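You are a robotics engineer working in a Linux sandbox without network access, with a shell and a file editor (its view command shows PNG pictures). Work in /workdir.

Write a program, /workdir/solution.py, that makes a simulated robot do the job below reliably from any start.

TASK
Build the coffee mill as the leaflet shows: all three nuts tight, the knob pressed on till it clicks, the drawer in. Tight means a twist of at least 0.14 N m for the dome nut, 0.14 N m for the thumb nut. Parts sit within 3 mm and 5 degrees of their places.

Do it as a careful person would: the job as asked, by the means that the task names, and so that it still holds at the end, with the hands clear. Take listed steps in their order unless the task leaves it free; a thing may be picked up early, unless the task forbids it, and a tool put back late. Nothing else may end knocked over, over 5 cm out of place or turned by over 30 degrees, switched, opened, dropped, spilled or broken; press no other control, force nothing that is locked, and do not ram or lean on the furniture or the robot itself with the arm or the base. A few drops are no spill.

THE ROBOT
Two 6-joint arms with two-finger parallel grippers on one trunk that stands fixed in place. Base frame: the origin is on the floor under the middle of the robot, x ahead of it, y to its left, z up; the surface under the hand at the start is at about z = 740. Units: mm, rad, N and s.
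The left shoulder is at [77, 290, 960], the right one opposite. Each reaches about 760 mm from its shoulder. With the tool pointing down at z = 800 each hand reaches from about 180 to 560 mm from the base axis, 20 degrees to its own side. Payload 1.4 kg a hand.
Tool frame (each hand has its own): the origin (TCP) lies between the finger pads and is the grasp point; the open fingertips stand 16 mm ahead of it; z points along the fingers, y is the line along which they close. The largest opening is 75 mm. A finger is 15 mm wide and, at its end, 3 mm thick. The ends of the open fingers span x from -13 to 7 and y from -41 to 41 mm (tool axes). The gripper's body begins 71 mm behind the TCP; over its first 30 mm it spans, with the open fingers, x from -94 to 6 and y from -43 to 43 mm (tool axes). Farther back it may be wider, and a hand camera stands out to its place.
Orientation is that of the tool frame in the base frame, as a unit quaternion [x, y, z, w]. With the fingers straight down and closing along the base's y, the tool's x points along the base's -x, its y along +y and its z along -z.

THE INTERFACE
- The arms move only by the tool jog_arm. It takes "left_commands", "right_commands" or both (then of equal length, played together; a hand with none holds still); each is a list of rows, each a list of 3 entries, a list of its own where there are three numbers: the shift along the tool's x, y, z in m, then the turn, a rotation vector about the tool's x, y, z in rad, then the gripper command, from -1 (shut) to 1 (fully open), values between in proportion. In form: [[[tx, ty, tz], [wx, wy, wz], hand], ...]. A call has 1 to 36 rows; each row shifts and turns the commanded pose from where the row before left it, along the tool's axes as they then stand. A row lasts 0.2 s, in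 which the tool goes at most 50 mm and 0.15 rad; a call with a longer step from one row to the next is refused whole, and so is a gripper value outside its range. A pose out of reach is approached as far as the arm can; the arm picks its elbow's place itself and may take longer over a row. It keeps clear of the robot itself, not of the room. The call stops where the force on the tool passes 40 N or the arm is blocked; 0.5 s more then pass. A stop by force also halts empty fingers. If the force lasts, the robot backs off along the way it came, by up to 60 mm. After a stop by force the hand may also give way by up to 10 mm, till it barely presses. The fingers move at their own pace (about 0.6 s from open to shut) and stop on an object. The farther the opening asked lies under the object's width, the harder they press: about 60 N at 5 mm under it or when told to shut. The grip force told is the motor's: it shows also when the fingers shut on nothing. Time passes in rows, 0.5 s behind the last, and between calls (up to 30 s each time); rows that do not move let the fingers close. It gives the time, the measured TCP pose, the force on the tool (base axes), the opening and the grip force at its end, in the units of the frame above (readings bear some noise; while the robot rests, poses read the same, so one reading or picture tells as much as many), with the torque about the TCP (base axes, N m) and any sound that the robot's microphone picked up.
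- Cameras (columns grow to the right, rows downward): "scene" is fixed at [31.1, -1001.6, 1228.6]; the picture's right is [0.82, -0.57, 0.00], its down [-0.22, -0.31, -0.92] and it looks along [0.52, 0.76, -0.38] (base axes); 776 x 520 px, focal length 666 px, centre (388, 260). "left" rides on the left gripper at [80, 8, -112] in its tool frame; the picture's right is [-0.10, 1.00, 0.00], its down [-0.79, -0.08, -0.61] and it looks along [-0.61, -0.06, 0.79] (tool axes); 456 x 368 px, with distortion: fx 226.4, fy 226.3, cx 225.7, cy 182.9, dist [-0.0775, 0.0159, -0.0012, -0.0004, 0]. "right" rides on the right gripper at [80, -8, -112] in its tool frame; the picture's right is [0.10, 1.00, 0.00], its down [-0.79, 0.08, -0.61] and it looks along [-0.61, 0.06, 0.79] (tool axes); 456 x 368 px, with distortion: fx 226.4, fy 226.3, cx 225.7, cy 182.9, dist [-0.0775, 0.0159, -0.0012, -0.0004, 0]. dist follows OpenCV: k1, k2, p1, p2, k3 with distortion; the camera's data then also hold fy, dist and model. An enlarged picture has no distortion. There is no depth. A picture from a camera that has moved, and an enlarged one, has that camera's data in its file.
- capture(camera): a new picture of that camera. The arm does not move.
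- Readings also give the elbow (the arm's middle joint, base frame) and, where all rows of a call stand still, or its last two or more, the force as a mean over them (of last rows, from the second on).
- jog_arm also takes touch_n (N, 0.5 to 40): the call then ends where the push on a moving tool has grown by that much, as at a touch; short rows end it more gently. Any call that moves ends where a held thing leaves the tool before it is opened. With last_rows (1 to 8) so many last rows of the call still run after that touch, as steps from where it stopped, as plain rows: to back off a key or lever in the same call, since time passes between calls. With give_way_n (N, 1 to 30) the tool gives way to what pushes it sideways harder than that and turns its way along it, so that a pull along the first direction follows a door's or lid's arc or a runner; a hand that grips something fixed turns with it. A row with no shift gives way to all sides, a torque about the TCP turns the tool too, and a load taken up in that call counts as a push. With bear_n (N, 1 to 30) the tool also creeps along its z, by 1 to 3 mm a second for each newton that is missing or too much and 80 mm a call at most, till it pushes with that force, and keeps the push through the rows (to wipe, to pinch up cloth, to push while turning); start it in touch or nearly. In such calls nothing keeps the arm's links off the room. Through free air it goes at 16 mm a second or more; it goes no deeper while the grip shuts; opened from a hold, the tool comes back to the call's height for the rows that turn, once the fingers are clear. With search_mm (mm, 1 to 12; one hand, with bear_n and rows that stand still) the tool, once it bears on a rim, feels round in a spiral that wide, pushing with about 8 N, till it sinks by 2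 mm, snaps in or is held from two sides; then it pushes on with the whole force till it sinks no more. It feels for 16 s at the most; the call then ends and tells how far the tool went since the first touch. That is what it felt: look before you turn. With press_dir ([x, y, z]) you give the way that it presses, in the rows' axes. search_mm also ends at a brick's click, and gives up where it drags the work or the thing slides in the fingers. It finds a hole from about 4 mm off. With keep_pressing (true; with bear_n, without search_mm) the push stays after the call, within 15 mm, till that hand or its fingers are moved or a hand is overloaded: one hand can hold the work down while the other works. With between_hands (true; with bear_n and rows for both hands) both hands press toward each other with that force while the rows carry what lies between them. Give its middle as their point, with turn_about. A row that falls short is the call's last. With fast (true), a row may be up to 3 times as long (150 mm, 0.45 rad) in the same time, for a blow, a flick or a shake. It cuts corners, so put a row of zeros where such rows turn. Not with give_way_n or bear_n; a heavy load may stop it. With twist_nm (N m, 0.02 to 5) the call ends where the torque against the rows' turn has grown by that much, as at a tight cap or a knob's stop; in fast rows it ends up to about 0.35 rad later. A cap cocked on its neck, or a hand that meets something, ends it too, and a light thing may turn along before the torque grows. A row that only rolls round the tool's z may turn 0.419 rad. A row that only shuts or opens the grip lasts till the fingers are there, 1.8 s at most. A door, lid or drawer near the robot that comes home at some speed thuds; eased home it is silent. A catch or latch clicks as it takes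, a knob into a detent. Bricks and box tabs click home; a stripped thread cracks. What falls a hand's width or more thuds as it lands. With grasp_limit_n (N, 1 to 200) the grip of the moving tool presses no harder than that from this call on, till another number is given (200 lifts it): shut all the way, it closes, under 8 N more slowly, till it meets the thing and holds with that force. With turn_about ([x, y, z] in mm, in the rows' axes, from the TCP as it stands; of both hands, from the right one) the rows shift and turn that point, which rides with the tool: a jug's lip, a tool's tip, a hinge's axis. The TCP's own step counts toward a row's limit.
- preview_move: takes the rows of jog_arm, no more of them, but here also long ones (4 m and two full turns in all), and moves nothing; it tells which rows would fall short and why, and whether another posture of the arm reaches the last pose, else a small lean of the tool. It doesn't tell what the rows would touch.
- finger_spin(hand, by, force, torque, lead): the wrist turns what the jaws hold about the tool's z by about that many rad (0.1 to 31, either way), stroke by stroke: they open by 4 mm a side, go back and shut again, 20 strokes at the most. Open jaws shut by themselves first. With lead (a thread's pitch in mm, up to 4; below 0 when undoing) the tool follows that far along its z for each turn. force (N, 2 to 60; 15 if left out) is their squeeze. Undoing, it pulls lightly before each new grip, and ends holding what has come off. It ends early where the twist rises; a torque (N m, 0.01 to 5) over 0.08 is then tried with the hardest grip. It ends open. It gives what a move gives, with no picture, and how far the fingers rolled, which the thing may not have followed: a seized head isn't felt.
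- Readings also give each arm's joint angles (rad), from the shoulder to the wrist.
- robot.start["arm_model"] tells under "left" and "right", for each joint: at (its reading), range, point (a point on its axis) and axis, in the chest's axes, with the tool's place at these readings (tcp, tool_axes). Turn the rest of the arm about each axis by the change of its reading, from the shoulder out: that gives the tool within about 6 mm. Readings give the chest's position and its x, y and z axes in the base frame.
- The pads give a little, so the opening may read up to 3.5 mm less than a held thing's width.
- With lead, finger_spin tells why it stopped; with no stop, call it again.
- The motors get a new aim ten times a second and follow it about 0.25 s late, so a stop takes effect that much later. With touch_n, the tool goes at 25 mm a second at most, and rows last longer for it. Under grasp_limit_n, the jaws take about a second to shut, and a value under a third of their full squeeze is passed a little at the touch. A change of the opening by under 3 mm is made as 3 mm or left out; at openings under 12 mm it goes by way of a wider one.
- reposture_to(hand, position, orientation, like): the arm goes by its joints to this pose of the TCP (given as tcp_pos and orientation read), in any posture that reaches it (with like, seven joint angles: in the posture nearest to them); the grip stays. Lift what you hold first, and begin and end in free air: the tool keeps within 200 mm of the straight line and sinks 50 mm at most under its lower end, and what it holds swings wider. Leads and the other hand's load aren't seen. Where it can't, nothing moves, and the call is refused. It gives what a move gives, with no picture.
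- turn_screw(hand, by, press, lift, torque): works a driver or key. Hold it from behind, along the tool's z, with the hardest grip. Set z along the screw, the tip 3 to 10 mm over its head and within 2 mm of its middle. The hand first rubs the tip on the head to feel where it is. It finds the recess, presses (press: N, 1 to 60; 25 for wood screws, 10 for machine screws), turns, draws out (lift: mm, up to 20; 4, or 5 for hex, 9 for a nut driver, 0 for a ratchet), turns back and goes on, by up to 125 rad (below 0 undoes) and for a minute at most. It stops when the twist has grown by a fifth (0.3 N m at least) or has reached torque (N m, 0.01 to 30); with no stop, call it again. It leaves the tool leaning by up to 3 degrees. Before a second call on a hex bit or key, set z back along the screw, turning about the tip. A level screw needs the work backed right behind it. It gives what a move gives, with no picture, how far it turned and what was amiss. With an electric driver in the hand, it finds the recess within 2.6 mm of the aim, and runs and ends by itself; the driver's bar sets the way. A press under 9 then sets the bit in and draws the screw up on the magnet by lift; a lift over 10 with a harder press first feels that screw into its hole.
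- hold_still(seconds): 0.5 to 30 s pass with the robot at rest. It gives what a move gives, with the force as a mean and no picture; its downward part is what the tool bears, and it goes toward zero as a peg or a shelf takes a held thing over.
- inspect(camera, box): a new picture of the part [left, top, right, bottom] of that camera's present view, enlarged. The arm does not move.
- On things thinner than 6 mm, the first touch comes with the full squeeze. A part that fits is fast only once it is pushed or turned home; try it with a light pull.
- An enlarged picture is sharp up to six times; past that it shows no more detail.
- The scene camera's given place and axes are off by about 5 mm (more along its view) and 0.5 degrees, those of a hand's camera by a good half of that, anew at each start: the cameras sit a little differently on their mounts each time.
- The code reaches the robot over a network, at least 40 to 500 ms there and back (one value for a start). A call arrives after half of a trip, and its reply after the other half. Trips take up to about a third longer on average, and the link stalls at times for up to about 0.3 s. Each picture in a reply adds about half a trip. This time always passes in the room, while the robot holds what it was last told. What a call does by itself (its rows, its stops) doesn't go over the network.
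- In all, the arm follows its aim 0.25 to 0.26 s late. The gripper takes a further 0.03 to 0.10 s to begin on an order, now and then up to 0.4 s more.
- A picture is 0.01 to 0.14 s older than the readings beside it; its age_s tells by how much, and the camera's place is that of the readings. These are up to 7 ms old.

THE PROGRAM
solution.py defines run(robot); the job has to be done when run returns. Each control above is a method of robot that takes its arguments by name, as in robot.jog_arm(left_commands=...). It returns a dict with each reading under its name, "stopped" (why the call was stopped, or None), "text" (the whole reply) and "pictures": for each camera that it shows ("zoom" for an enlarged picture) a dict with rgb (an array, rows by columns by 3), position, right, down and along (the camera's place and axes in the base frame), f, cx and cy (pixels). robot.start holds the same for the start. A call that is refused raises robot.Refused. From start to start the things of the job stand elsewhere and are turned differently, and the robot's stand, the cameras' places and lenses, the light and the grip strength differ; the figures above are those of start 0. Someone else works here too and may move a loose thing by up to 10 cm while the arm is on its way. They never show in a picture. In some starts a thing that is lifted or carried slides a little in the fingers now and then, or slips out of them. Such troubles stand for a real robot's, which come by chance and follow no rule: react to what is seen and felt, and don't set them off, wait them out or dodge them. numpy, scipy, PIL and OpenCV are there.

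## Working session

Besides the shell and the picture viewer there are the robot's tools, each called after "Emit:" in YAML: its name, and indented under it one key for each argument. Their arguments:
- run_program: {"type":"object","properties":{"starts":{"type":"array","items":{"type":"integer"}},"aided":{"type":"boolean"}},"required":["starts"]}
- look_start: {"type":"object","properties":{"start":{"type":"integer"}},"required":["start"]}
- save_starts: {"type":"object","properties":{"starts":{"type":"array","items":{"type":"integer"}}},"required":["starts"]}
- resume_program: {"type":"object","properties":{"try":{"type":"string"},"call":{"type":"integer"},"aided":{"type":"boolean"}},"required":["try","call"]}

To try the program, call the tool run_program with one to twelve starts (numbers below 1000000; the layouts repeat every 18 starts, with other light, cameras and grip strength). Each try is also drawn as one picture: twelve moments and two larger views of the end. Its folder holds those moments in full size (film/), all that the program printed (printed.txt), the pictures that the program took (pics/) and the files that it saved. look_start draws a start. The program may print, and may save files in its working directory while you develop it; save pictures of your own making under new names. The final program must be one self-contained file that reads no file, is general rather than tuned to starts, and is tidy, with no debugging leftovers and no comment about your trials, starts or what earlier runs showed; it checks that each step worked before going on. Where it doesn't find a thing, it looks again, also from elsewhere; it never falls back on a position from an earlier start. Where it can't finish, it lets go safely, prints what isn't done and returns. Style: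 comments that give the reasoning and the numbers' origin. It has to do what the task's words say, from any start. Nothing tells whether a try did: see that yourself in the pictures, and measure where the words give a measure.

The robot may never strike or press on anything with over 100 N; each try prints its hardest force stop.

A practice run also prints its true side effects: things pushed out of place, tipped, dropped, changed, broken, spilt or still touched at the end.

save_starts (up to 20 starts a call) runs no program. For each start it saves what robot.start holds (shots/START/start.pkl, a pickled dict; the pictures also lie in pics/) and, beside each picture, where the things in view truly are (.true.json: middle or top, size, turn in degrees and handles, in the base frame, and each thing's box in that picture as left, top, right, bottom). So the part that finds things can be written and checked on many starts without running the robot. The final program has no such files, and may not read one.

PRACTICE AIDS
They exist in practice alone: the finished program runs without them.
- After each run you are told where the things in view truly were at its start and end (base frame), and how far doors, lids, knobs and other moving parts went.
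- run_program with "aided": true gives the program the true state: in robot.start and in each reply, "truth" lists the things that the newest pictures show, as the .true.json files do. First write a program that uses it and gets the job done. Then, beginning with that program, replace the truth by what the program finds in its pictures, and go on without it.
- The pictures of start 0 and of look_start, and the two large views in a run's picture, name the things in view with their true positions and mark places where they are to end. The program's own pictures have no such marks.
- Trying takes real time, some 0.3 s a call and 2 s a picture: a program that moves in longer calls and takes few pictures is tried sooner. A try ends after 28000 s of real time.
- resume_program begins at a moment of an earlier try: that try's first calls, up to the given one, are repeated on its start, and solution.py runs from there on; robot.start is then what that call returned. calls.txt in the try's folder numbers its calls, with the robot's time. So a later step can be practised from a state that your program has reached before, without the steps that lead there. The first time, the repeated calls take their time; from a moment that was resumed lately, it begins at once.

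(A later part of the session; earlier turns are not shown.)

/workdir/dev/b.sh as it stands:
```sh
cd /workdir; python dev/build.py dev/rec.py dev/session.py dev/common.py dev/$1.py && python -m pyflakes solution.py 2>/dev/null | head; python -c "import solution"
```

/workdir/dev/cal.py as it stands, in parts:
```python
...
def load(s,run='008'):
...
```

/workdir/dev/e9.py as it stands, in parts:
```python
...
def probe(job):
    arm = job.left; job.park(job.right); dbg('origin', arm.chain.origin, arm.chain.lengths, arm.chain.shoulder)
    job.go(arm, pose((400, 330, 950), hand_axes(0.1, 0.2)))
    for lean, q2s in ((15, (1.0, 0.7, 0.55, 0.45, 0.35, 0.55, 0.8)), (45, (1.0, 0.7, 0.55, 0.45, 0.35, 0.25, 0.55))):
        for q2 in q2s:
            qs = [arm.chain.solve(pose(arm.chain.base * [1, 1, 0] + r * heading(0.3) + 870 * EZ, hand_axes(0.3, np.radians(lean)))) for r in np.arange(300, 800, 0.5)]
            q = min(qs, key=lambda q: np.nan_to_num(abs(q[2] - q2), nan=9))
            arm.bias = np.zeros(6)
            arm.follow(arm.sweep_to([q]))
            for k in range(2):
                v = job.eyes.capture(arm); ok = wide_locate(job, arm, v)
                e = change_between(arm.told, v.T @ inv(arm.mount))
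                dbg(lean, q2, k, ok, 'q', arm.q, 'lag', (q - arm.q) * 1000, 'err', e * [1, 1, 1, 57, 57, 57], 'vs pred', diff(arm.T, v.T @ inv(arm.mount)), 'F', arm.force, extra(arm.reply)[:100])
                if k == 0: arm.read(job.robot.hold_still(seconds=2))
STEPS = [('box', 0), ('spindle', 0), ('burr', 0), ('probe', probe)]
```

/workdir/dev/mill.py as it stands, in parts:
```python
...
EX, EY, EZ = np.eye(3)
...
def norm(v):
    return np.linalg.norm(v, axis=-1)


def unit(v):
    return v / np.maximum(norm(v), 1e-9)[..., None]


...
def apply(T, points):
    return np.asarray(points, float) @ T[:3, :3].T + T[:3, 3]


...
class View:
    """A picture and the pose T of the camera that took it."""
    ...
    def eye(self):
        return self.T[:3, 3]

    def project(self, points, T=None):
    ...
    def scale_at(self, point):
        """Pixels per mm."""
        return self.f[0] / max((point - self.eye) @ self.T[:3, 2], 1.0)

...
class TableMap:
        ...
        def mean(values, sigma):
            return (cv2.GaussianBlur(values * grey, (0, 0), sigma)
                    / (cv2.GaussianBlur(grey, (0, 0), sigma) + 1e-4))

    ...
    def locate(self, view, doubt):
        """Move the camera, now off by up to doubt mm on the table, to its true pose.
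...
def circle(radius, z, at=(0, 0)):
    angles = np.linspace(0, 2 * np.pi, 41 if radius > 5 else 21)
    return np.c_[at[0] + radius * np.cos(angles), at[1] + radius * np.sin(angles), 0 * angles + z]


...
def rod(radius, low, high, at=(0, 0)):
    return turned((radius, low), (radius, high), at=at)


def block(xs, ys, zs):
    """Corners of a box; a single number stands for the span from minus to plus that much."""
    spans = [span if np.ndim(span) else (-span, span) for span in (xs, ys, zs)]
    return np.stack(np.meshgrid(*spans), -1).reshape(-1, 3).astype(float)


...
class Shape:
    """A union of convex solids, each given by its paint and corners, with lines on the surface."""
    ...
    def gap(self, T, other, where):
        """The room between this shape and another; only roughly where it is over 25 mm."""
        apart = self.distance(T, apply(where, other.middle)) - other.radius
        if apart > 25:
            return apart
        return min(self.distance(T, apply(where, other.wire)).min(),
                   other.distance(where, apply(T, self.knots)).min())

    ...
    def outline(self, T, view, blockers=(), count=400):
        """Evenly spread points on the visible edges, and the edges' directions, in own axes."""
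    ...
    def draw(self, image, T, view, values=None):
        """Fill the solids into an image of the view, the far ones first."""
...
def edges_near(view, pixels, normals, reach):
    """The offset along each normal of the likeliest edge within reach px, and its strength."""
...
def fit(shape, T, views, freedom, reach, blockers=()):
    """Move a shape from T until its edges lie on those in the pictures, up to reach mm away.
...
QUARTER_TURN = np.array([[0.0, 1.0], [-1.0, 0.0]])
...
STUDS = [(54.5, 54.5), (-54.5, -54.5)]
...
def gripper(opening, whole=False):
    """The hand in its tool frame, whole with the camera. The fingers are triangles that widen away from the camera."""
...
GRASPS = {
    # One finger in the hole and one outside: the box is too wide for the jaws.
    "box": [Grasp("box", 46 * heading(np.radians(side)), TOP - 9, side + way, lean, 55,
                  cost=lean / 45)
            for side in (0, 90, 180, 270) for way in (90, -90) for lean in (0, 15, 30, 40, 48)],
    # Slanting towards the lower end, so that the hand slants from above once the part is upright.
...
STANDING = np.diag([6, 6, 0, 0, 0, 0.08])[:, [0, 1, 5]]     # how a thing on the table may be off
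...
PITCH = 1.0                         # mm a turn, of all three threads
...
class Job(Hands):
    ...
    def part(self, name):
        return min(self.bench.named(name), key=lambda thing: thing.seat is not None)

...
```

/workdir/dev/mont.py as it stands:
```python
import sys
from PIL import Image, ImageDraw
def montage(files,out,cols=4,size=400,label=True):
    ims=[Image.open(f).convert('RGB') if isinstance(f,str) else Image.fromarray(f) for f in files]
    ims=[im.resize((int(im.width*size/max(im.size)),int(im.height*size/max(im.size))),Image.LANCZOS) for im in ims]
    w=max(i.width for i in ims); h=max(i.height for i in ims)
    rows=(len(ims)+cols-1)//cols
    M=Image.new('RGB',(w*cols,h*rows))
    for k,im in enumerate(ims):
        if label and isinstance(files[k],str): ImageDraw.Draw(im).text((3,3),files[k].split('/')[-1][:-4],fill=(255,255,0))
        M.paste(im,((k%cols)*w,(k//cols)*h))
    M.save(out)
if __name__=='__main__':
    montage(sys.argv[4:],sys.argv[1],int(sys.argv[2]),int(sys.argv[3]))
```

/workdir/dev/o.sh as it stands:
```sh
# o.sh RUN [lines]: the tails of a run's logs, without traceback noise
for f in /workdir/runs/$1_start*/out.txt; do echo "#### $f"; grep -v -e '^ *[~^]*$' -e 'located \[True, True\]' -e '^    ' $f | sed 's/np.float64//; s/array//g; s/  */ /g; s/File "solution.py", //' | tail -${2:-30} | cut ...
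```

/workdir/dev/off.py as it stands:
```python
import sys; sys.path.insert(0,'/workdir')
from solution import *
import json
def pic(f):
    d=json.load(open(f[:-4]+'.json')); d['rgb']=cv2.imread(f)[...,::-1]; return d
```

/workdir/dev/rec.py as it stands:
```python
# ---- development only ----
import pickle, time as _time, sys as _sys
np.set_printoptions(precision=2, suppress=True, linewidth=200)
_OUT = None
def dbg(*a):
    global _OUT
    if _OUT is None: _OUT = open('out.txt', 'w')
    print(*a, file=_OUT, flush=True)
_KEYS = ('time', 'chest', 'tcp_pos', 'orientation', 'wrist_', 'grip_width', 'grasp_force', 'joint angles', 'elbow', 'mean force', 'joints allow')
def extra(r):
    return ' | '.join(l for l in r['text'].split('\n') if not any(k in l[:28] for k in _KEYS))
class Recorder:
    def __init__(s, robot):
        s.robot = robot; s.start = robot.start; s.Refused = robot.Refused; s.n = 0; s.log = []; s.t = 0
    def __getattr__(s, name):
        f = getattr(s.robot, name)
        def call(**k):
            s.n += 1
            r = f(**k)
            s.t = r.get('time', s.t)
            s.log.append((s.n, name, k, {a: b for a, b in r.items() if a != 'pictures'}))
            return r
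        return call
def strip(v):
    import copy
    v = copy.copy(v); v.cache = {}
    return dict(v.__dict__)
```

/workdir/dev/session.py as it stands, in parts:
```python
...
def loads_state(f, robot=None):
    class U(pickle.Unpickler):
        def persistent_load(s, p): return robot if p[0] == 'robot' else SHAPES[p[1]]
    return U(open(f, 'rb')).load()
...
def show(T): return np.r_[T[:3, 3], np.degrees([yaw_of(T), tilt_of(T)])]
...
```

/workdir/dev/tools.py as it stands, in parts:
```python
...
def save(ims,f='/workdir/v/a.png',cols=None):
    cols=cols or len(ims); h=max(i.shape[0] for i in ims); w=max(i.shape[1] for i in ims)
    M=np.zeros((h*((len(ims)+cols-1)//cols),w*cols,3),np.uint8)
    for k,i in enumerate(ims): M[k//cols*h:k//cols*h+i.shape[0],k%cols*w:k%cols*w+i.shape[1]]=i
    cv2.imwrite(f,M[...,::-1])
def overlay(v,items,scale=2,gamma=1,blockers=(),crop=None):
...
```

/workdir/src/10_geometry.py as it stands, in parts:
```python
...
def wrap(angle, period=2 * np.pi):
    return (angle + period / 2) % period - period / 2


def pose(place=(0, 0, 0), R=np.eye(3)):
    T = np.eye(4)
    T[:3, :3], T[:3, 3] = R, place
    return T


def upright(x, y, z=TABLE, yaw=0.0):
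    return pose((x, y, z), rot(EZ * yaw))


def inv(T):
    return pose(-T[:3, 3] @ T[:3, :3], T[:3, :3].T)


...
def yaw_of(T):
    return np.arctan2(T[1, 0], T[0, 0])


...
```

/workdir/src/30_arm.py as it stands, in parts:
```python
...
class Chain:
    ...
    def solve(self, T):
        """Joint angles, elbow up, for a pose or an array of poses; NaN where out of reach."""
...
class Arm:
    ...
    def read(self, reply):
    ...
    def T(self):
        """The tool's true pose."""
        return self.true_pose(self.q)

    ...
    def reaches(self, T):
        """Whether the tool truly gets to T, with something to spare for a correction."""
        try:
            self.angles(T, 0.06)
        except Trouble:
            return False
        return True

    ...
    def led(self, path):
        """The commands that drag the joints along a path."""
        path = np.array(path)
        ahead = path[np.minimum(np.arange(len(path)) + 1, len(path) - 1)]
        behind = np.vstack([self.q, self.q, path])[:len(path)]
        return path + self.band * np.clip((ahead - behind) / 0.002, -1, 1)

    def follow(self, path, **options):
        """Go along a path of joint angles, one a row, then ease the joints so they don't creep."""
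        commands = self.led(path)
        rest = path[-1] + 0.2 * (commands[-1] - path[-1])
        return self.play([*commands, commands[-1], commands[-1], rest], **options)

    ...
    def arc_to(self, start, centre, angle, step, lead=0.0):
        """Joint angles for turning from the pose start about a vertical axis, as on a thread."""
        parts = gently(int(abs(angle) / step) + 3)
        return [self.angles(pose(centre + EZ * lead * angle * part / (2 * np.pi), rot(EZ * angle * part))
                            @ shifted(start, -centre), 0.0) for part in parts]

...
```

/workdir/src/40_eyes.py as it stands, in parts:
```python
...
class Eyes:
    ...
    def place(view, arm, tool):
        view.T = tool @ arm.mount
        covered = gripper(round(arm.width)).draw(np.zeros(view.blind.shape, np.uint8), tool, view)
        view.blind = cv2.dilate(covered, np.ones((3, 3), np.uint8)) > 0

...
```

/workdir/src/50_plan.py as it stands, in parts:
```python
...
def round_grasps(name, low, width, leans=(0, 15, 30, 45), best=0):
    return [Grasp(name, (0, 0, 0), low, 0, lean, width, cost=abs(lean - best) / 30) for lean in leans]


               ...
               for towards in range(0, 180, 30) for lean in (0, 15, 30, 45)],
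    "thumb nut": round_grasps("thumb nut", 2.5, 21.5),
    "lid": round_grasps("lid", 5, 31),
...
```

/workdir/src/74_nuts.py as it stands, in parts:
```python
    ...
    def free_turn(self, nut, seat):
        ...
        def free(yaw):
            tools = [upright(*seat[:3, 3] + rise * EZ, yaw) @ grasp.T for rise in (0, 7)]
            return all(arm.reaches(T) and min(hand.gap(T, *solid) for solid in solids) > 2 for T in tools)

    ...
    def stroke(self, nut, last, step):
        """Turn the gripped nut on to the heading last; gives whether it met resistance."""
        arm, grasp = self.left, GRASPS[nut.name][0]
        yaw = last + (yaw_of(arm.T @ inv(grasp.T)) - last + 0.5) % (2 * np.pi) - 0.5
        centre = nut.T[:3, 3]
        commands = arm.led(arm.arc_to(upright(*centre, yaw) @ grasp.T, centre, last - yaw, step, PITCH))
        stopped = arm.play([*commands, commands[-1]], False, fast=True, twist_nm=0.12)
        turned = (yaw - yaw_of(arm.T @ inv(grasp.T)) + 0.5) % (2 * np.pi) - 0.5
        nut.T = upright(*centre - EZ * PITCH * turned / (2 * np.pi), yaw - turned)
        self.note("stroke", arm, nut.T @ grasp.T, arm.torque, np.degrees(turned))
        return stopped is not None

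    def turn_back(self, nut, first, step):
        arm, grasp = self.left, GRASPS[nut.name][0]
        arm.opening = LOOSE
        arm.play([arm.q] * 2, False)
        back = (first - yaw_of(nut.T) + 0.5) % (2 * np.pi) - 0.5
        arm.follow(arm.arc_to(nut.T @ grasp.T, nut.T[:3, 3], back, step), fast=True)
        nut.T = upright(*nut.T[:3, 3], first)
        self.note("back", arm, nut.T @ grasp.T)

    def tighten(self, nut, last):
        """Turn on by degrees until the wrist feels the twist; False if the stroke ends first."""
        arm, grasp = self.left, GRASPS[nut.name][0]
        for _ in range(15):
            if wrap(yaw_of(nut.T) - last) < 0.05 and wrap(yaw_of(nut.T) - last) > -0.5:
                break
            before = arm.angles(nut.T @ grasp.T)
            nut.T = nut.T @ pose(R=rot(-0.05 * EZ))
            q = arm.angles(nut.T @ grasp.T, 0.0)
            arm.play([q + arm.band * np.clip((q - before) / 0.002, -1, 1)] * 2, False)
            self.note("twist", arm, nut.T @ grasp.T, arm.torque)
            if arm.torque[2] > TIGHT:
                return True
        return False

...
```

```bash
cd /workdir; python - <<'E'
def sub(f,a,b,n=1):
    s=open(f).read(); assert a in s,(f,a); open(f,'w').write(s.replace(a,b,n))
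sub('src/10_geometry.py','''def pose(place''','''def clockwise(start, end):
    """The turn from one heading to another, as a nut is tightened; a slight overshoot is below 0."""
    return (start - end + 0.5) % (2 * np.pi) - 0.5


def pose(place''')
f='src/74_nuts.py'
sub(f,'''        yaw = last + (yaw_of(arm.T @ inv(grasp.T)) - last + 0.5) % (2 * np.pi) - 0.5
        centre = nut.T[:3, 3]
        commands = arm.led(arm.arc_to(upright(*centre, yaw) @ grasp.T, centre, last - yaw, step, PITCH))
''','''        centre, yaw = nut.T[:3, 3], yaw_of(arm.T @ inv(grasp.T))
        commands = arm.led(arm.arc_to(upright(*centre, yaw) @ grasp.T, centre, -clockwise(yaw, last), step, PITCH))
''')
sub(f,"(yaw - yaw_of(arm.T @ inv(grasp.T)) + 0.5) % (2 * np.pi) - 0.5","clockwise(yaw, yaw_of(arm.T @ inv(grasp.T)))")
sub(f,'''        back = (first - yaw_of(nut.T) + 0.5) % (2 * np.pi) - 0.5
        arm.follow(arm.arc_to(nut.T @ grasp.T, nut.T[:3, 3], back, step), fast=True)''','''        arm.follow(arm.arc_to(nut.T @ grasp.T, nut.T[:3, 3], clockwise(first, yaw_of(nut.T)), step), fast=True)''')
sub(f,"if wrap(yaw_of(nut.T) - last) < 0.05 and wrap(yaw_of(nut.T) - last) > -0.5:","if clockwise(yaw_of(nut.T), last) < 0.05:")
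E
cat > dev/s.py <<'E'
import sys
def sub(f,a,b,n=1):
    f='/workdir/'+f; s=open(f).read(); assert a in s,(f,a); open(f,'w').write(s.replace(a,b,n))
E
sh dev/b.sh e8
```

```text
(no output)
```

Emit:
resume_program:
  try: "022_start7"
  call: 227
  aided: true

```text
start 7: the program ran to its end; ended at 411 s after 67 calls; force stops 0; side effects: none; picture: runs/024_start7/film.png
truly, at the start (base frame, mm): mill box middle [542.0, 114.0, 792.0], turned -156.0 degrees; burr spindle middle [321.0, 416.0, 749.0], turned 124.0 degrees; ring burr middle [317.0, 269.0, 756.0], turned 11.0 degrees; mill hopper middle [566.0, 450.0, 771.0], turned 81.0 degrees; hopper lid middle [363.0, 526.0, 748.0], turned 166.0 degrees; spacer sleeve middle [488.0, 302.0, 746.0], turned 36.0 degrees; grind setting ring middle [374.0, -39.0, 744.0], turned 65.0 degrees; mill crank middle [412.0, -155.0, 752.0], turned 141.0 degrees; grounds drawer middle [569.0, -87.0, 760.0], turned -93.0 degrees; thumb nut middle [382.0, 119.0, 746.0], turned 59.0 degrees; thumb nut middle [337.0, 132.0, 746.0], turned 69.0 degrees; dome nut middle [302.0, -209.0, 749.0], turned 65.0 degrees; crank knob middle [389.0, -268.0, 753.0], turned 171.0 degrees
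truly, at the end (base frame, mm): mill box middle [351.0, 91.0, 792.0], turned -170.0 degrees; burr spindle middle [351.0, 91.0, 858.0], turned 119.0 degrees; ring burr middle [351.0, 92.0, 824.0], turned -126.0 degrees; mill hopper middle [352.0, 91.0, 860.0], turned 55.0 degrees; hopper lid middle [363.0, 526.0, 748.0], turned 166.0 degrees; spacer sleeve middle [488.0, 302.0, 746.0], turned 36.0 degrees; grind setting ring middle [374.0, -39.0, 744.0], turned 65.0 degrees; mill crank middle [412.0, -155.0, 752.0], turned 141.0 degrees; grounds drawer middle [569.0, -87.0, 760.0], turned -93.0 degrees; thumb nut middle [419.0, 297.0, 746.0], turned 119.0 degrees; thumb nut middle [420.0, 386.0, 746.0], turned 124.0 degrees; dome nut middle [302.0, -209.0, 749.0], turned 65.0 degrees; crank knob middle [389.0, -268.0, 753.0], turned 171.0 degrees
```

```bash
cd /workdir; sh dev/o.sh 024 150 200 | cut -c1-170 | head -100
```

```text
#### /workdir/runs/024_start7/out.txt
resumed from /workdir/runs/022_start7/ck_0227_burr.pkl
[227 333s] plan hopper 9 15 direct ((1.28), 'left', 14, ([567.14, 452.99, 740. , -99.09, 0. ]), '->', ([ 349.69, 92.88, 828. , -125.08, 0. ])) cpu 1
[231 345s] refit hopper 0.71 [0.3 0.09 0. 0. 0. 0.13] at [567.44 453.08 740. -98.96 0. ] snap 1
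[236 353s] shut left [-0.65 -0.18 -0.43 0.07 0.45 0.14] F [ 0.7 -0.1 0.2] w 19.2 
[237 354s] borne left [ 0.38 0.02 -39.84 -0.01 -0.09 -0.03] F [ 0.3 -0.1 -0.9] w 19.2 
[238 356s] lifted left [ 0.22 0.49 -4.37 -0.09 0.17 0.02] F [ 0.9 0.2 -2.7] w 19.2 
[244 366s] refit box 0.49 [2.07 0.69 0. 0. 0. 0.02] at [ 351.76 93.58 740. -170.05 0. ] snap 2
[248 366s] refit hopper 0.53 [-0.02 0.14 0.35 0.03 -0.05 0.05] at [ 348.5 91.79 935.15 -125.33 0.3 ] snap 4
[248 366s] refit spindle 0.73 [ 0. 0. 0. 0.44 -1.14 -0. ] at [353.04 94.38 791.62 129.8 1.07] snap 6
[255 376s] before left [ 0.04 -0.14 2.65 0.02 -0.09 0.1 ] F [-0.1 -0.2 -2.5] w 19.2 
[265 386s] inside left [ 0.53 -0.4 0.48 0.84 1.14 0.08] F [ 0.9 -0.4 -2.1] w 19.2 
[272 393s] before left [-0.77 -0.06 2.58 -0. -0.13 -0.09] F [ 0.5 0.1 -2.1] w 19.2 
[277 398s] inside left [-0.02 -0.65 -0.43 0.5 0.49 0.03] F [-0.2 -0.6 -1.5] w 19.2 
[281 402s] pressed left [0.21 0.24 0.11 0.28 0.02 0.01] F [ 0.7 -0.9 5.1] w 19.2 
[285 402s] refit hopper 0.56 [-0.08 0.03 0.04 -0.02 0.2 0.08] at [ 351.59 93.12 828.56 -124.91 0.17] snap 8
[285 402s] seat [0.47 0.12 0.56 0.14 0.17]
[293 409s] refit hopper 0.6 [ 0.4 0.03 -0.14 0. -0.15 -0.34] at [ 351.89 92.76 828.43 -125.22 0.17] snap 10
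[293 409s] left [ 0.59 0.57 0.43 -0.16 0.17] [ 0.01 0.82 88.43 44.84 0.17]
== checkpoint hopper: call 294 t=411.3 cpu=4
Traceback (most recent call last):
millmod.Trouble: there is no room to turn the thumb nut
```

```bash
cd /workdir; python - <<'E'
import sys; sys.path.insert(0,'dev')
from s import sub
sub('src/74_nuts.py','for rise in (0, 7)]','for rise in (2, 7)]')
sub('src/50_plan.py','round_grasps("thumb nut", 2.5, 21.5)','round_grasps("thumb nut", 3, 21.5)')
E
sh dev/b.sh e8;  python dev/mont.py v/a.png 2 760 runs/024_start7/snaps/00[23]* runs/022_start7/snaps/0{19,20}*
```

```text
(no output)
```

View /workdir/v/a.png

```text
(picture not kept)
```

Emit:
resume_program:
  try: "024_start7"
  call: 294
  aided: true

```text
start 7: the program ran to its end; ended at 411 s after 0 calls; force stops 0; side effects: none; picture: runs/025_start7/film.png
truly, at the start (base frame, mm): mill box middle [542.0, 114.0, 792.0], turned -156.0 degrees; burr spindle middle [321.0, 416.0, 749.0], turned 124.0 degrees; ring burr middle [317.0, 269.0, 756.0], turned 11.0 degrees; mill hopper middle [566.0, 450.0, 771.0], turned 81.0 degrees; hopper lid middle [363.0, 526.0, 748.0], turned 166.0 degrees; spacer sleeve middle [488.0, 302.0, 746.0], turned 36.0 degrees; grind setting ring middle [374.0, -39.0, 744.0], turned 65.0 degrees; mill crank middle [412.0, -155.0, 752.0], turned 141.0 degrees; grounds drawer middle [569.0, -87.0, 760.0], turned -93.0 degrees; thumb nut middle [382.0, 119.0, 746.0], turned 59.0 degrees; thumb nut middle [337.0, 132.0, 746.0], turned 69.0 degrees; dome nut middle [302.0, -209.0, 749.0], turned 65.0 degrees; crank knob middle [389.0, -268.0, 753.0], turned 171.0 degrees
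truly, at the end (base frame, mm): mill box middle [351.0, 91.0, 792.0], turned -170.0 degrees; burr spindle middle [351.0, 91.0, 858.0], turned 119.0 degrees; ring burr middle [351.0, 92.0, 824.0], turned -126.0 degrees; mill hopper middle [352.0, 91.0, 860.0], turned 55.0 degrees; hopper lid middle [363.0, 526.0, 748.0], turned 166.0 degrees; spacer sleeve middle [488.0, 302.0, 746.0], turned 36.0 degrees; grind setting ring middle [374.0, -39.0, 744.0], turned 65.0 degrees; mill crank middle [412.0, -155.0, 752.0], turned 141.0 degrees; grounds drawer middle [569.0, -87.0, 760.0], turned -93.0 degrees; thumb nut middle [419.0, 297.0, 746.0], turned 119.0 degrees; thumb nut middle [420.0, 386.0, 746.0], turned 124.0 degrees; dome nut middle [302.0, -209.0, 749.0], turned 65.0 degrees; crank knob middle [389.0, -268.0, 753.0], turned 171.0 degrees
```

```bash
cd /workdir; sh dev/o.sh 025 300 200 | cut -c1-170 | head -70
```

```text
#### /workdir/runs/025_start7/out.txt
resumed from /workdir/runs/024_start7/ck_0294_hopper.pkl
Traceback (most recent call last):
millmod.Trouble: there is no room to turn the thumb nut
```

```bash
cd /workdir; export OMP_NUM_THREADS=1 OPENBLAS_NUM_THREADS=1; cat > dev/t6.py <<'E'
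from off import *
job,n,t=loads_state('runs/024_start7/ck_0294_hopper.pkl', None)
arm=job.left; nut=job.part('thumb nut'); seat=job.part('box').T@pose((*STUDS[0],96)); grasp=GRASPS['thumb nut'][0]; hand=gripper(36,True)
outward = np.arctan2(*(seat[:3, 3] - arm.chain.base)[1::-1])
for a in range(120,-121,-15):
    T=upright(*seat[:3,3]+2*EZ, outward+np.radians(a))@grasp.T
    print(a, arm.reaches(T), [(th.name, round(float(hand.gap(T,th.shape,th.T)),1)) for th in job.bench.things if hand.gap(T,th.shape,th.T)<10])
E
python dev/t6.py; head -60 dev/measure.py
```

```text
120 True [('spindle', -9.3), ('hopper', -3.7)]
105 True [('spindle', -7.6), ('hopper', 0.1)]
90 True [('spindle', -7.6), ('hopper', -2.2)]
75 True [('spindle', -9.7), ('hopper', -4.1)]
60 True [('spindle', 1.4), ('hopper', -4.1)]
45 True [('hopper', -3.6)]
30 True [('hopper', 2.7)]
15 True [('hopper', 5.4)]
0 True [('hopper', 5.2)]
-15 True [('hopper', 5.3)]
-30 True [('hopper', 5.4)]
-45 True [('hopper', 5.4)]
-60 True [('hopper', 5.4)]
-75 True [('hopper', 6.0)]
-90 True [('hopper', 5.8)]
-105 True [('hopper', 5.4)]
-120 False [('hopper', 5.4)]
import sys,json,glob; sys.path.insert(0,'/workdir/dev')
from tools import *
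from types import SimpleNamespace as NS
M={}
def model(name,truth,**p):
    def deco(f): M[name]=NS(f=f,p=p,truth=truth); return f
    return deco
@model('burr','ring burr',r0=19.5,z1=20,z2=23,rf=27,r1=19.5,zt=33,ch=1.2,ri=16)
def _(p): return Shape((0,rod(p.r0,0,p.z1)),(0,rod(p.rf,p.z1,p.z2)),(0,turned((p.r1,p.z2),(p.r1,p.zt-p.ch),(p.r1-p.ch,p.zt))),lines=[circle(p.ri,p.zt)])
@model('lid','hopper lid',r=44,t=1.5,rh=15.5,zh=6,zt=16,ri=10.9)
def _(p): return Shape((0,rod(p.r,0,p.t)),(0,rod(p.rh,p.zh,p.zt)),lines=[circle(p.ri,p.zt)])
@model('sleeve','spacer sleeve',r=9,h=12,ri=6)
def _(p): return Shape((0,rod(p.r,0,p.h)),lines=[circle(p.ri,p.h)])
@model('ring','grind setting ring',r=16.4,h=8,ri=5.4,rt=15.6,h1=7.3)
def _(p): return Shape((0,rod(p.r,0,p.h1)),lines=[circle(p.ri,p.h),circle(p.rt,p.h)])
@model('thumb','thumb nut',r=10.6,h=12,ri=3.3,rt=10,h1=11)
def _(p): return Shape((0,rod(p.r,0,p.h1)),lines=[circle(p.ri,p.h),circle(p.rt,p.h)])
@model('dome','dome nut',r=10.6,h1=9.3,r1=8.5,h2=11,r2=6,h3=16.5,h=18)
def _(p): return Shape((0,rod(p.r,0,p.h1)),(0,turned((p.r1,p.h2),(p.r2,p.h3),(1,p.h))))
@model('crank','mill crank',a=11,h=8,s=4,w=6,z0=1,z1=7,L=86,r=10,h2=8,rp=3,hp=24)
def _(p): return Shape((0,block(p.a,p.a,(0,p.h))),(0,block((p.a,p.L-8),p.w,(p.z0,p.z1))),(0,rod(p.r,0,p.h2,(p.L,0))),(0,rod(p.rp,p.h2,p.hp,(p.L,0))),lines=[rectangle(p.s,p.s,[p.h])])
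@model('spindle','burr spindle',rp=3,z1=7,rc=14.7,z2=32,rc2=6.5,rs=5,z3=120,s=3.6,z4=128,rt=2.8,z5=135)
def _(p): return Shape((0,rod(p.rp,0,p.z1)),(0,turned((p.rc,p.z1),(p.rc2,p.z2))),(0,rod(p.rs,p.z2,p.z3)),(0,rod(p.s*1.2,p.z3,p.z4)),(0,rod(p.rt,p.z4,p.z5)))
@model('knob','crank knob',r0=9,z1=17,z2=23,r2=14,z3=30,r3=15,z4=36,r4=11,z5=39,r5=4)
def _(p): return Shape((0,rod(p.r0,0,p.z1)),(0,turned((p.r0,p.z1),(p.r2,p.z2),(p.r3,p.z3),(p.r4,p.z4),(p.r5,p.z5))))
@model('hopper','mill hopper',r0=28,h0=8,r1=26,z1=16,r=42.5,z2=38,z3=44,ri=40,rb=10,zb=63,bore=5.3,L=77.5,rp=11,t=6,w=9,hole=3.8)
def _(p): return Shape((0,rod(p.r0,0,p.h0)),(0,turned((p.r1,p.z1),(p.r,p.z2),(p.r,p.z3))),(0,rod(p.r1,p.h0,p.z1)),(0,rod(p.rb,p.z3-4,p.zb)),(0,block(p.L-6,p.w,(0,p.t))),(0,rod(p.rp,0,p.t,(p.L,0))),(0,rod(p.rp,0,p.t,(-p.L,0))),lines=[circle(p.ri,p.z3),circle(p.bore,p.zb),circle(p.hole,p.t,(p.L,0)),circle(p.hole,p.t,(-p.L,0))])
@model('box','mill box',a0=75,z0=3,z1=12,a=71,z2=76,a2=75,z3=86,hole=20.5,s=54.8,rs=3,zs=104,w=52,zo=52,zf=12.1)
def _(p): return Shape((0,block(p.a0,p.a0,(p.z0,p.z1))),(0,block(p.a,p.a,(p.z1,p.z2))),(0,block(p.a2,p.a2,(p.z2,p.z3))),(0,rod(p.rs,p.z3,p.zs,(p.s,p.s))),(0,rod(p.rs,p.z3,p.zs,(-p.s,-p.s))),lines=[circle(p.hole,p.z3),rectangle(p.w,[-p.a],(p.zf,p.zo))])
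@model('drawer','grounds drawer',w=48,L=114,h=35,z0=0.1,W=56,t=8,H=41,wall=4,rk=9,k0=10,k1=22,zk=20,rn=4.5)
def _(p):
    X=rot(EX*np.pi/2)
    return Shape((0,block(p.w,(0,p.L),(p.z0,p.h))),(0,block(p.W,(-p.t,0),(0,p.H))),(0,rod(p.rk,p.t+p.k0,p.t+p.k1,(0,p.zk))@X.T),(0,rod(p.rn,p.t,p.t+p.k0,(0,p.zk))@X.T),lines=[rectangle(p.w-p.wall,(p.wall,p.L-p.wall),[p.h])])
def make(name,p=None): return M[name].f(NS(**(p or M[name].p)))
def centred(shape,t):
    R=rot(EZ*np.radians(t['yaw']))@rot(EX*np.radians(t['tilt']))
    return pose(np.array(t['centre'])-R@shape.middle,R)
def truth_of(s):
    out=[]
    for f in sorted(glob.glob(f'/workdir/shots/{s}/pics/*.true.json')):
        j=json.load(open(f)); 
        for t in (j if isinstance(j,list) else j['things']):
            if 'centre' in t and not any(o['name']==t['name'] and o['centre']==t['centre'] for o in out): out.append(t)
    return out
def views_of(name):
    m=M[name]; sh=make(name); out=[]
    for s in (7,12,16):
        best={}
        for f in sorted(glob.glob(f'/workdir/runs/003_start{s}/pics/*zoom.png')):
            j=json.load(open(f[:-4]+'.json')); j['rgb']=cv2.imread(f)[...,::-1]; v=View(j)
            for k,t in enumerate(truth_of(s)):
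                if t['name']==m.truth:
                    d=norm(v.project(np.array(t['centre']))-v.size/2)
                    if d<best.get(k,(150,))[0]: best[k]=(d,v,t)
        out+=[(v,centred(sh,t),True) for d,v,t in best.values()]
    for r in glob.glob('/workdir/runs/007_start*')+glob.glob('/workdir/runs/close*'):
        saved,log,truth=pickle.load(open(r+'/log.pkl','rb'))[:3]
        for n,d in saved:
            if n[:-1]==name:
                v=unstrip(d); ts=[t for t in truth if t['name']==m.truth]
```

```bash
cd /workdir; sed -n 60,113p dev/measure.py; cat dev/tools.py
```

```text
                v=unstrip(d); ts=[t for t in truth if t['name']==m.truth]
                t=min(ts,key=lambda t:norm(v.project(np.array(t['centre']))-v.size/2))
                if name in('lid','crank','drawer','spindle','hopper','box'): v.blind=cv2.dilate(((v.rgb.max(-1)<60)&(np.arange(373)[:,None]>230)).astype(np.uint8),np.ones((7,7)))>0
                out.append((v,centred(sh,t),False))
    return out
def place(name,sh,views):
    out=[]
    for v,T,scene in views:
        best=None
        lying=name in('knob','spindle')
        fr=np.diag([10,10,0.01,0.003 if lying else 0.0001,0.003 if lying else 0.0001,0.05])
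        for dx in (-16,-8,0,8,16) if scene else (-3,3):
            for dy in (-16,-8,0,8,16) if scene else (-3,3):
                T1,s=fit(sh,shifted(T,(dx,dy,0)),[v],fr,6)
                if best is None or s>best[0]: best=(s,T1)
        out.append([v,best[1],scene,best[0]])
    return out
def refine(name,views,fixed=(),iters=6):
    m=M[name]; p=dict(m.p); keys=[k for k in p if k not in fixed]; lying=name in('knob','spindle')
    fr=np.diag([5,5,0.01,0.003 if lying else 0.0001,0.003 if lying else 0.0001,0.02])
    for it in range(iters):
        reach=2.0 if it<iters//2 else 0.8
        sh=make(name,p); others=[make(name,{**p,k:p[k]+0.02}) for k in keys]
        H=np.eye(len(keys))/1.0**2; g=np.zeros(len(keys))
        for e in views:
            v,T=e[:2]; T,e[3]=fit(sh,T,[v],fr,reach); e[1]=T
            if e[3]<0.25: continue
            pts,al=sh.outline(T,v,count=900); W=apply(T,pts); px=v.project(W); n=unit(v.project(W+0.1*al@T[:3,:3].T)-px)@QUARTER_TURN
            sc=v.scale_at(W.mean(0)); span=max(2.5,reach*sc); off,st=edges_near(v,px,n,span)
            push=np.stack([np.sum((v.project(W+0.1*a)-px)*n,-1)/0.1 for a in np.eye(3)],-1)
            Jp=np.c_[push,np.cross(W-T[:3,3],push)]@fr
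            # move of each point: that of its edge in the changed shape
            def near(ends):
                a=ends[:,0]; d=ends[:,1]-a; t=np.clip(np.einsum('pei,ei->pe',pts[:,None]-a,d)/(np.sum(d*d,-1)+1e-9),0,1)
                c=a+t[...,None]*d; k=norm(c-pts[:,None]).argmin(1); return c[np.arange(len(pts)),k]-pts
            Js=np.stack([np.sum((near(o.ends)@T[:3,:3].T)*push,-1)/0.02 for o in others],-1)
            w=st/(1+(off/(span/3))**2)/(span/2)**2
            A=(Jp.T*w)@Jp+np.eye(6); B=(Jp.T*w)@Js; Ai=np.linalg.inv(A)
            H+=(Js.T*w)@Js-B.T@Ai@B; g+=(Js.T*w)@off-B.T@Ai@((Jp.T*w)@off)
        d=np.linalg.solve(H,g)
        for k,x in zip(keys,d): p[k]+=x
    print(name,', '.join(f'{k}={x:.2f}' for k,x in p.items()),' scores',np.array([e[3] for e in views]))
    return p
def show(name,p,views,size=380,n=5):
    sh=make(name,p); ims=[]
    for e in views[:2]+views[3:][-(n-2):] if len(views)>n else views:
        px=e[0].project(apply(e[1],sh.corners)); f=(size-20)/np.ptp(np.clip(px,0,e[0].size),axis=0).max(); ims.append(overlay(e[0],[(sh,e[1])],f,0.7,crop=10))
    return ims+[np.zeros((5,5,3),np.uint8)]*(n-len(ims))
FIX={'burr':['zt'],'lid':['zt'],'sleeve':['h'],'ring':['h'],'thumb':['h'],'dome':['h'],'crank':['hp'],'spindle':[],'knob':[],'hopper':['zb'],'box':['zs'],'drawer':['H']}
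if __name__=='__main__':
    ims=[]
    for name in sys.argv[3:]:
        vs=place(name,make(name),views_of(name)); p=refine(name,vs,FIX[name],8); pickle.dump((p,vs),open(f'/workdir/v/m_{name}.pkl','wb')); ims+=show(name,p,vs,int(sys.argv[1]),int(sys.argv[2]))
    save(ims,cols=int(sys.argv[2]))
import sys,pickle
sys.path.insert(0,'/workdir/dev')
from mill import *
from mont import montage
np.set_printoptions(precision=2,suppress=True,linewidth=200)
def unstrip(d):
    v=View.__new__(View); v.__dict__.update(d); v.cache={}; return v
def rectify(v,T,origin,u,w,ur,wr,scale=3,gamma=1,step=10):
    """picture laid on the plane origin+a*u+b*w of frame T, with a grid"""
    a=np.arange(ur[0],ur[1],1/scale); b=np.arange(wr[0],wr[1],1/scale)
    P=np.array(origin,float)+a[None,:,None]*np.array(u)+b[:,None,None]*np.array(w)
    px=v.project(apply(T,P)).astype(np.float32)
    im=cv2.remap(v.rgb,px,None,cv2.INTER_CUBIC); im=(255*(im/255.)**gamma).astype(np.uint8); o=im.copy()
    for k in range(int(np.ceil(ur[0]/step))*step,int(ur[1]),step):
        x=int(round((k-ur[0])*scale)); cv2.line(o,(x,0),(x,im.shape[0]),(255,0,0) if k%(5*step)==0 else (0,255,255),1)
    for k in range(int(np.ceil(wr[0]/step))*step,int(wr[1]),step):
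        y=int(round((k-wr[0])*scale)); cv2.line(o,(0,y),(im.shape[1],y),(255,0,0) if k%(5*step)==0 else (0,255,255),1)
    im=cv2.addWeighted(im,0.75,o,0.25,0)
    for k in range(int(np.ceil(ur[0]/step/5))*step*5,int(ur[1]),step*5): cv2.putText(im,str(k),(int((k-ur[0])*scale)+2,12),0,0.4,(255,255,0))
    for k in range(int(np.ceil(wr[0]/step/5))*step*5,int(wr[1]),step*5): cv2.putText(im,str(k),(2,int((k-wr[0])*scale)-2),0,0.4,(255,255,0))
    return im
def save(ims,f='/workdir/v/a.png',cols=None):
    cols=cols or len(ims); h=max(i.shape[0] for i in ims); w=max(i.shape[1] for i in ims)
    M=np.zeros((h*((len(ims)+cols-1)//cols),w*cols,3),np.uint8)
    for k,i in enumerate(ims): M[k//cols*h:k//cols*h+i.shape[0],k%cols*w:k%cols*w+i.shape[1]]=i
    cv2.imwrite(f,M[...,::-1])
def overlay(v,items,scale=2,gamma=1,blockers=(),crop=None):
    im=(255*(v.rgb/255.)**gamma).astype(np.uint8)
    im=cv2.resize(im,None,fx=scale,fy=scale,interpolation=cv2.INTER_CUBIC); allp=[]
    for sh,T in items:
        p,_=sh.outline(T,v,blockers,count=350)
        if len(p)==0: continue
        px=(v.project(apply(T,p))+0.5)*scale-0.5; allp.append(px)
        for x,y in np.rint(px).astype(int): im[max(y-1,0):y+1,max(x-1,0):x+1]=(0,255,0)
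    if crop and allp:
        p=np.vstack(allp); a=np.maximum(p.min(0)-crop,0).astype(int); b=(p.max(0)+crop).astype(int); im=im[a[1]:b[1],a[0]:b[0]]
    return im
def truth_pose(t):
    R=rot(EZ*np.radians(t['yaw']))@rot(EX*np.radians(t['tilt']))
    return pose(np.array(t['centre'])-R@[0,0,t['size'][2]/2],R)
```

```bash
cd /workdir; export OMP_NUM_THREADS=1 OPENBLAS_NUM_THREADS=1; cat >> dev/off.py <<'E'
import glob
def replay(run, job, calls=None):
    """(call, arm, view) of the hand pictures of a run, located"""
    log=pickle.load(open(run+'/log.pkl','rb')); files=[f for f in sorted(glob.glob(run+'/pics/*.png'),key=lambda f:int(os.path.basename(f).split('_')[0])) if not os.path.basename(f).startswith('000')]
    shots=[e for e in log if e[1] in('capture','inspect')]; files=files[-len(shots):]
    arms={a.side:a for a in job.arms}; wide={}; out=[]; k=0
    for n,name,kw,r in log:
        if name in('jog_arm','hold_still'):
            for a in job.arms: a.read(r); a.bias=np.zeros(6)
            continue
        f=files[k]; k+=1
        if kw['camera']=='scene' or (calls and not calls[0]<=n<=calls[1]): continue
        a=arms[kw['camera']]; v=View(pic(f))
        if name=='capture':
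            job.eyes.place(v,a,a.T); v.located=job.eyes.map.locate(v,10) is not None; wide[a.side]=v
        else:
            if a.side not in wide: continue
            w=wide[a.side]; v.T=w.T@inv(w.given)@v.given; v.located=w.located
            v.blind=cv2.dilate(gripper(round(a.width)).draw(np.zeros(v.blind.shape,np.uint8),w.T@inv(a.mount),v),np.ones((5,5),np.uint8))>0
        out.append((n,a.side,v))
    return out
E
cat > dev/t7.py <<'E'
from off import *
from types import SimpleNamespace as NS
from scipy.optimize import minimize
groups=[]
for run,ck,calls in (('runs/022_start7','ck_0227_burr.pkl',[(139,142),(193,196)]),('runs/022_start0','ck_0226_burr.pkl',[(126,129),(188,191)]),('runs/024_start7','ck_0294_hopper.pkl',[(241,244)])):
    job,n,t=loads_state(run+'/'+ck,None)
    for c in calls:
        vs=[v for n,s,v in replay(run,job,c) if v.dist is None and v.located]; print(run,c,len(vs))
        groups.append([vs,job.part('box').T])
pickle.dump([([strip(v) for v in vs],T) for vs,T in groups],open('v/boxviews.pkl','wb'))
def make(p):
    p=NS(**p); return Shape((0,block(p.a0,p.a0,(p.z0,p.z1))),(0,block(p.a,p.a,(p.z1,p.z2))),(0,block(p.a2,p.a2,(p.z2,p.z3))),(0,rod(3,p.z3,104,(p.s,p.s))),(0,rod(3,p.z3,104,(-p.s,-p.s))),lines=[circle(p.hole,p.z3)])
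p=dict(a0=75,z0=4,z1=12,a=70,z2=78,a2=72.5,z3=88,hole=20.3,s=54.5); keys=[k for k in p if k!='z3']
for it in range(8):
    reach=2.5 if it<4 else 1
    sh=make(p); others=[make({**p,k:p[k]+0.02}) for k in keys]; H=np.eye(len(keys)); g=np.zeros(len(keys)); sc_=[]
    for G in groups:
        G[1],s=fit(sh,G[1],G[0],STANDING,reach); T=G[1]; sc_.append(s); JP,JS,W_,O=[],[],[],[]
        for v in G[0]:
            pts,al=sh.outline(T,v,count=900); W=apply(T,pts); px=v.project(W); n=unit(v.project(W+0.1*al@T[:3,:3].T)-px)@QUARTER_TURN
            span=max(2.5,reach*v.scale_at(W.mean(0))); off,st=edges_near(v,px,n,span)
            push=np.stack([np.sum((v.project(W+0.1*a)-px)*n,-1)/0.1 for a in np.eye(3)],-1)
            def near(ends):
                a=ends[:,0]; d=ends[:,1]-a; t=np.clip(np.einsum('pei,ei->pe',pts[:,None]-a,d)/(np.sum(d*d,-1)+1e-9),0,1)
                c=a+t[...,None]*d; k=norm(c-pts[:,None]).argmin(1); return c[np.arange(len(pts)),k]-pts
            JP.append(np.c_[push,np.cross(W-T[:3,3],push)]@STANDING); JS.append(np.stack([np.sum((near(o.ends)@T[:3,:3].T)*push,-1)/0.02 for o in others],-1)); W_.append(st/(1+(off/(span/3))**2)/(span/2)**2); O.append(off)
        Jp,Js,w,off=map(np.concatenate,(JP,JS,W_,O))
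        A=(Jp.T*w)@Jp+np.eye(3); B=(Jp.T*w)@Js; Ai=np.linalg.inv(A)
        H+=(Js.T*w)@Js-B.T@Ai@B; g+=(Js.T*w)@off-B.T@Ai@((Jp.T*w)@off)
    for k,x in zip(keys,np.linalg.solve(H,g)): p[k]+=x
    print(', '.join(f'{k}={x:.2f}' for k,x in p.items()),np.array(sc_))
for G in groups: print(show(G[1]))
from tools import overlay,save
save([overlay(v,[(make(p),G[1])],1.6) for G in groups[:4:2] for v in G[0]],cols=2)
E
python dev/t7.py
```

```text
runs/022_start7 (139, 142) 2
runs/022_start7 (193, 196) 2
runs/022_start0 (126, 129) 2
runs/022_start0 (188, 191) 2
runs/024_start7 (241, 244) 2
a0=74.41, z0=3.64, z1=12.41, a=69.81, z2=78.34, a2=72.84, z3=88.00, hole=20.13, s=54.38 [0.51 0.51 0.49 0.39 0.48]
a0=74.10, z0=3.39, z1=12.51, a=69.75, z2=78.43, a2=72.91, z3=88.00, hole=20.09, s=54.28 [0.71 0.64 0.71 0.55 0.53]
a0=73.96, z0=3.27, z1=12.48, a=69.72, z2=78.47, a2=72.94, z3=88.00, hole=20.08, s=54.24 [0.73 0.66 0.69 0.56 0.55]
a0=73.92, z0=3.22, z1=12.46, a=69.72, z2=78.48, a2=72.95, z3=88.00, hole=20.08, s=54.21 [0.74 0.66 0.68 0.58 0.57]
a0=73.88, z0=3.22, z1=12.42, a=69.72, z2=78.50, a2=72.96, z3=88.00, hole=20.07, s=54.19 [0.74 0.66 0.67 0.58 0.57]
a0=73.84, z0=3.19, z1=12.39, a=69.73, z2=78.50, a2=72.96, z3=88.00, hole=20.06, s=54.18 [0.74 0.66 0.67 0.57 0.59]
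a0=73.83, z0=3.19, z1=12.37, a=69.73, z2=78.51, a2=72.96, z3=88.00, hole=20.05, s=54.16 [0.73 0.66 0.68 0.57 0.6 ]
a0=73.82, z0=3.18, z1=12.36, a=69.73, z2=78.51, a2=72.96, z3=88.00, hole=20.05, s=54.15 [0.74 0.66 0.69 0.59 0.59]
[ 350.77   92.75  740.   -170.01    0.  ]
[ 350.67   92.88  740.   -170.01    0.  ]
[ 414.37  232.29  740.   -146.2     0.  ]
[ 414.48  232.32  740.   -146.2     0.  ]
[ 350.59   92.64  740.   -170.02    0.  ]
```

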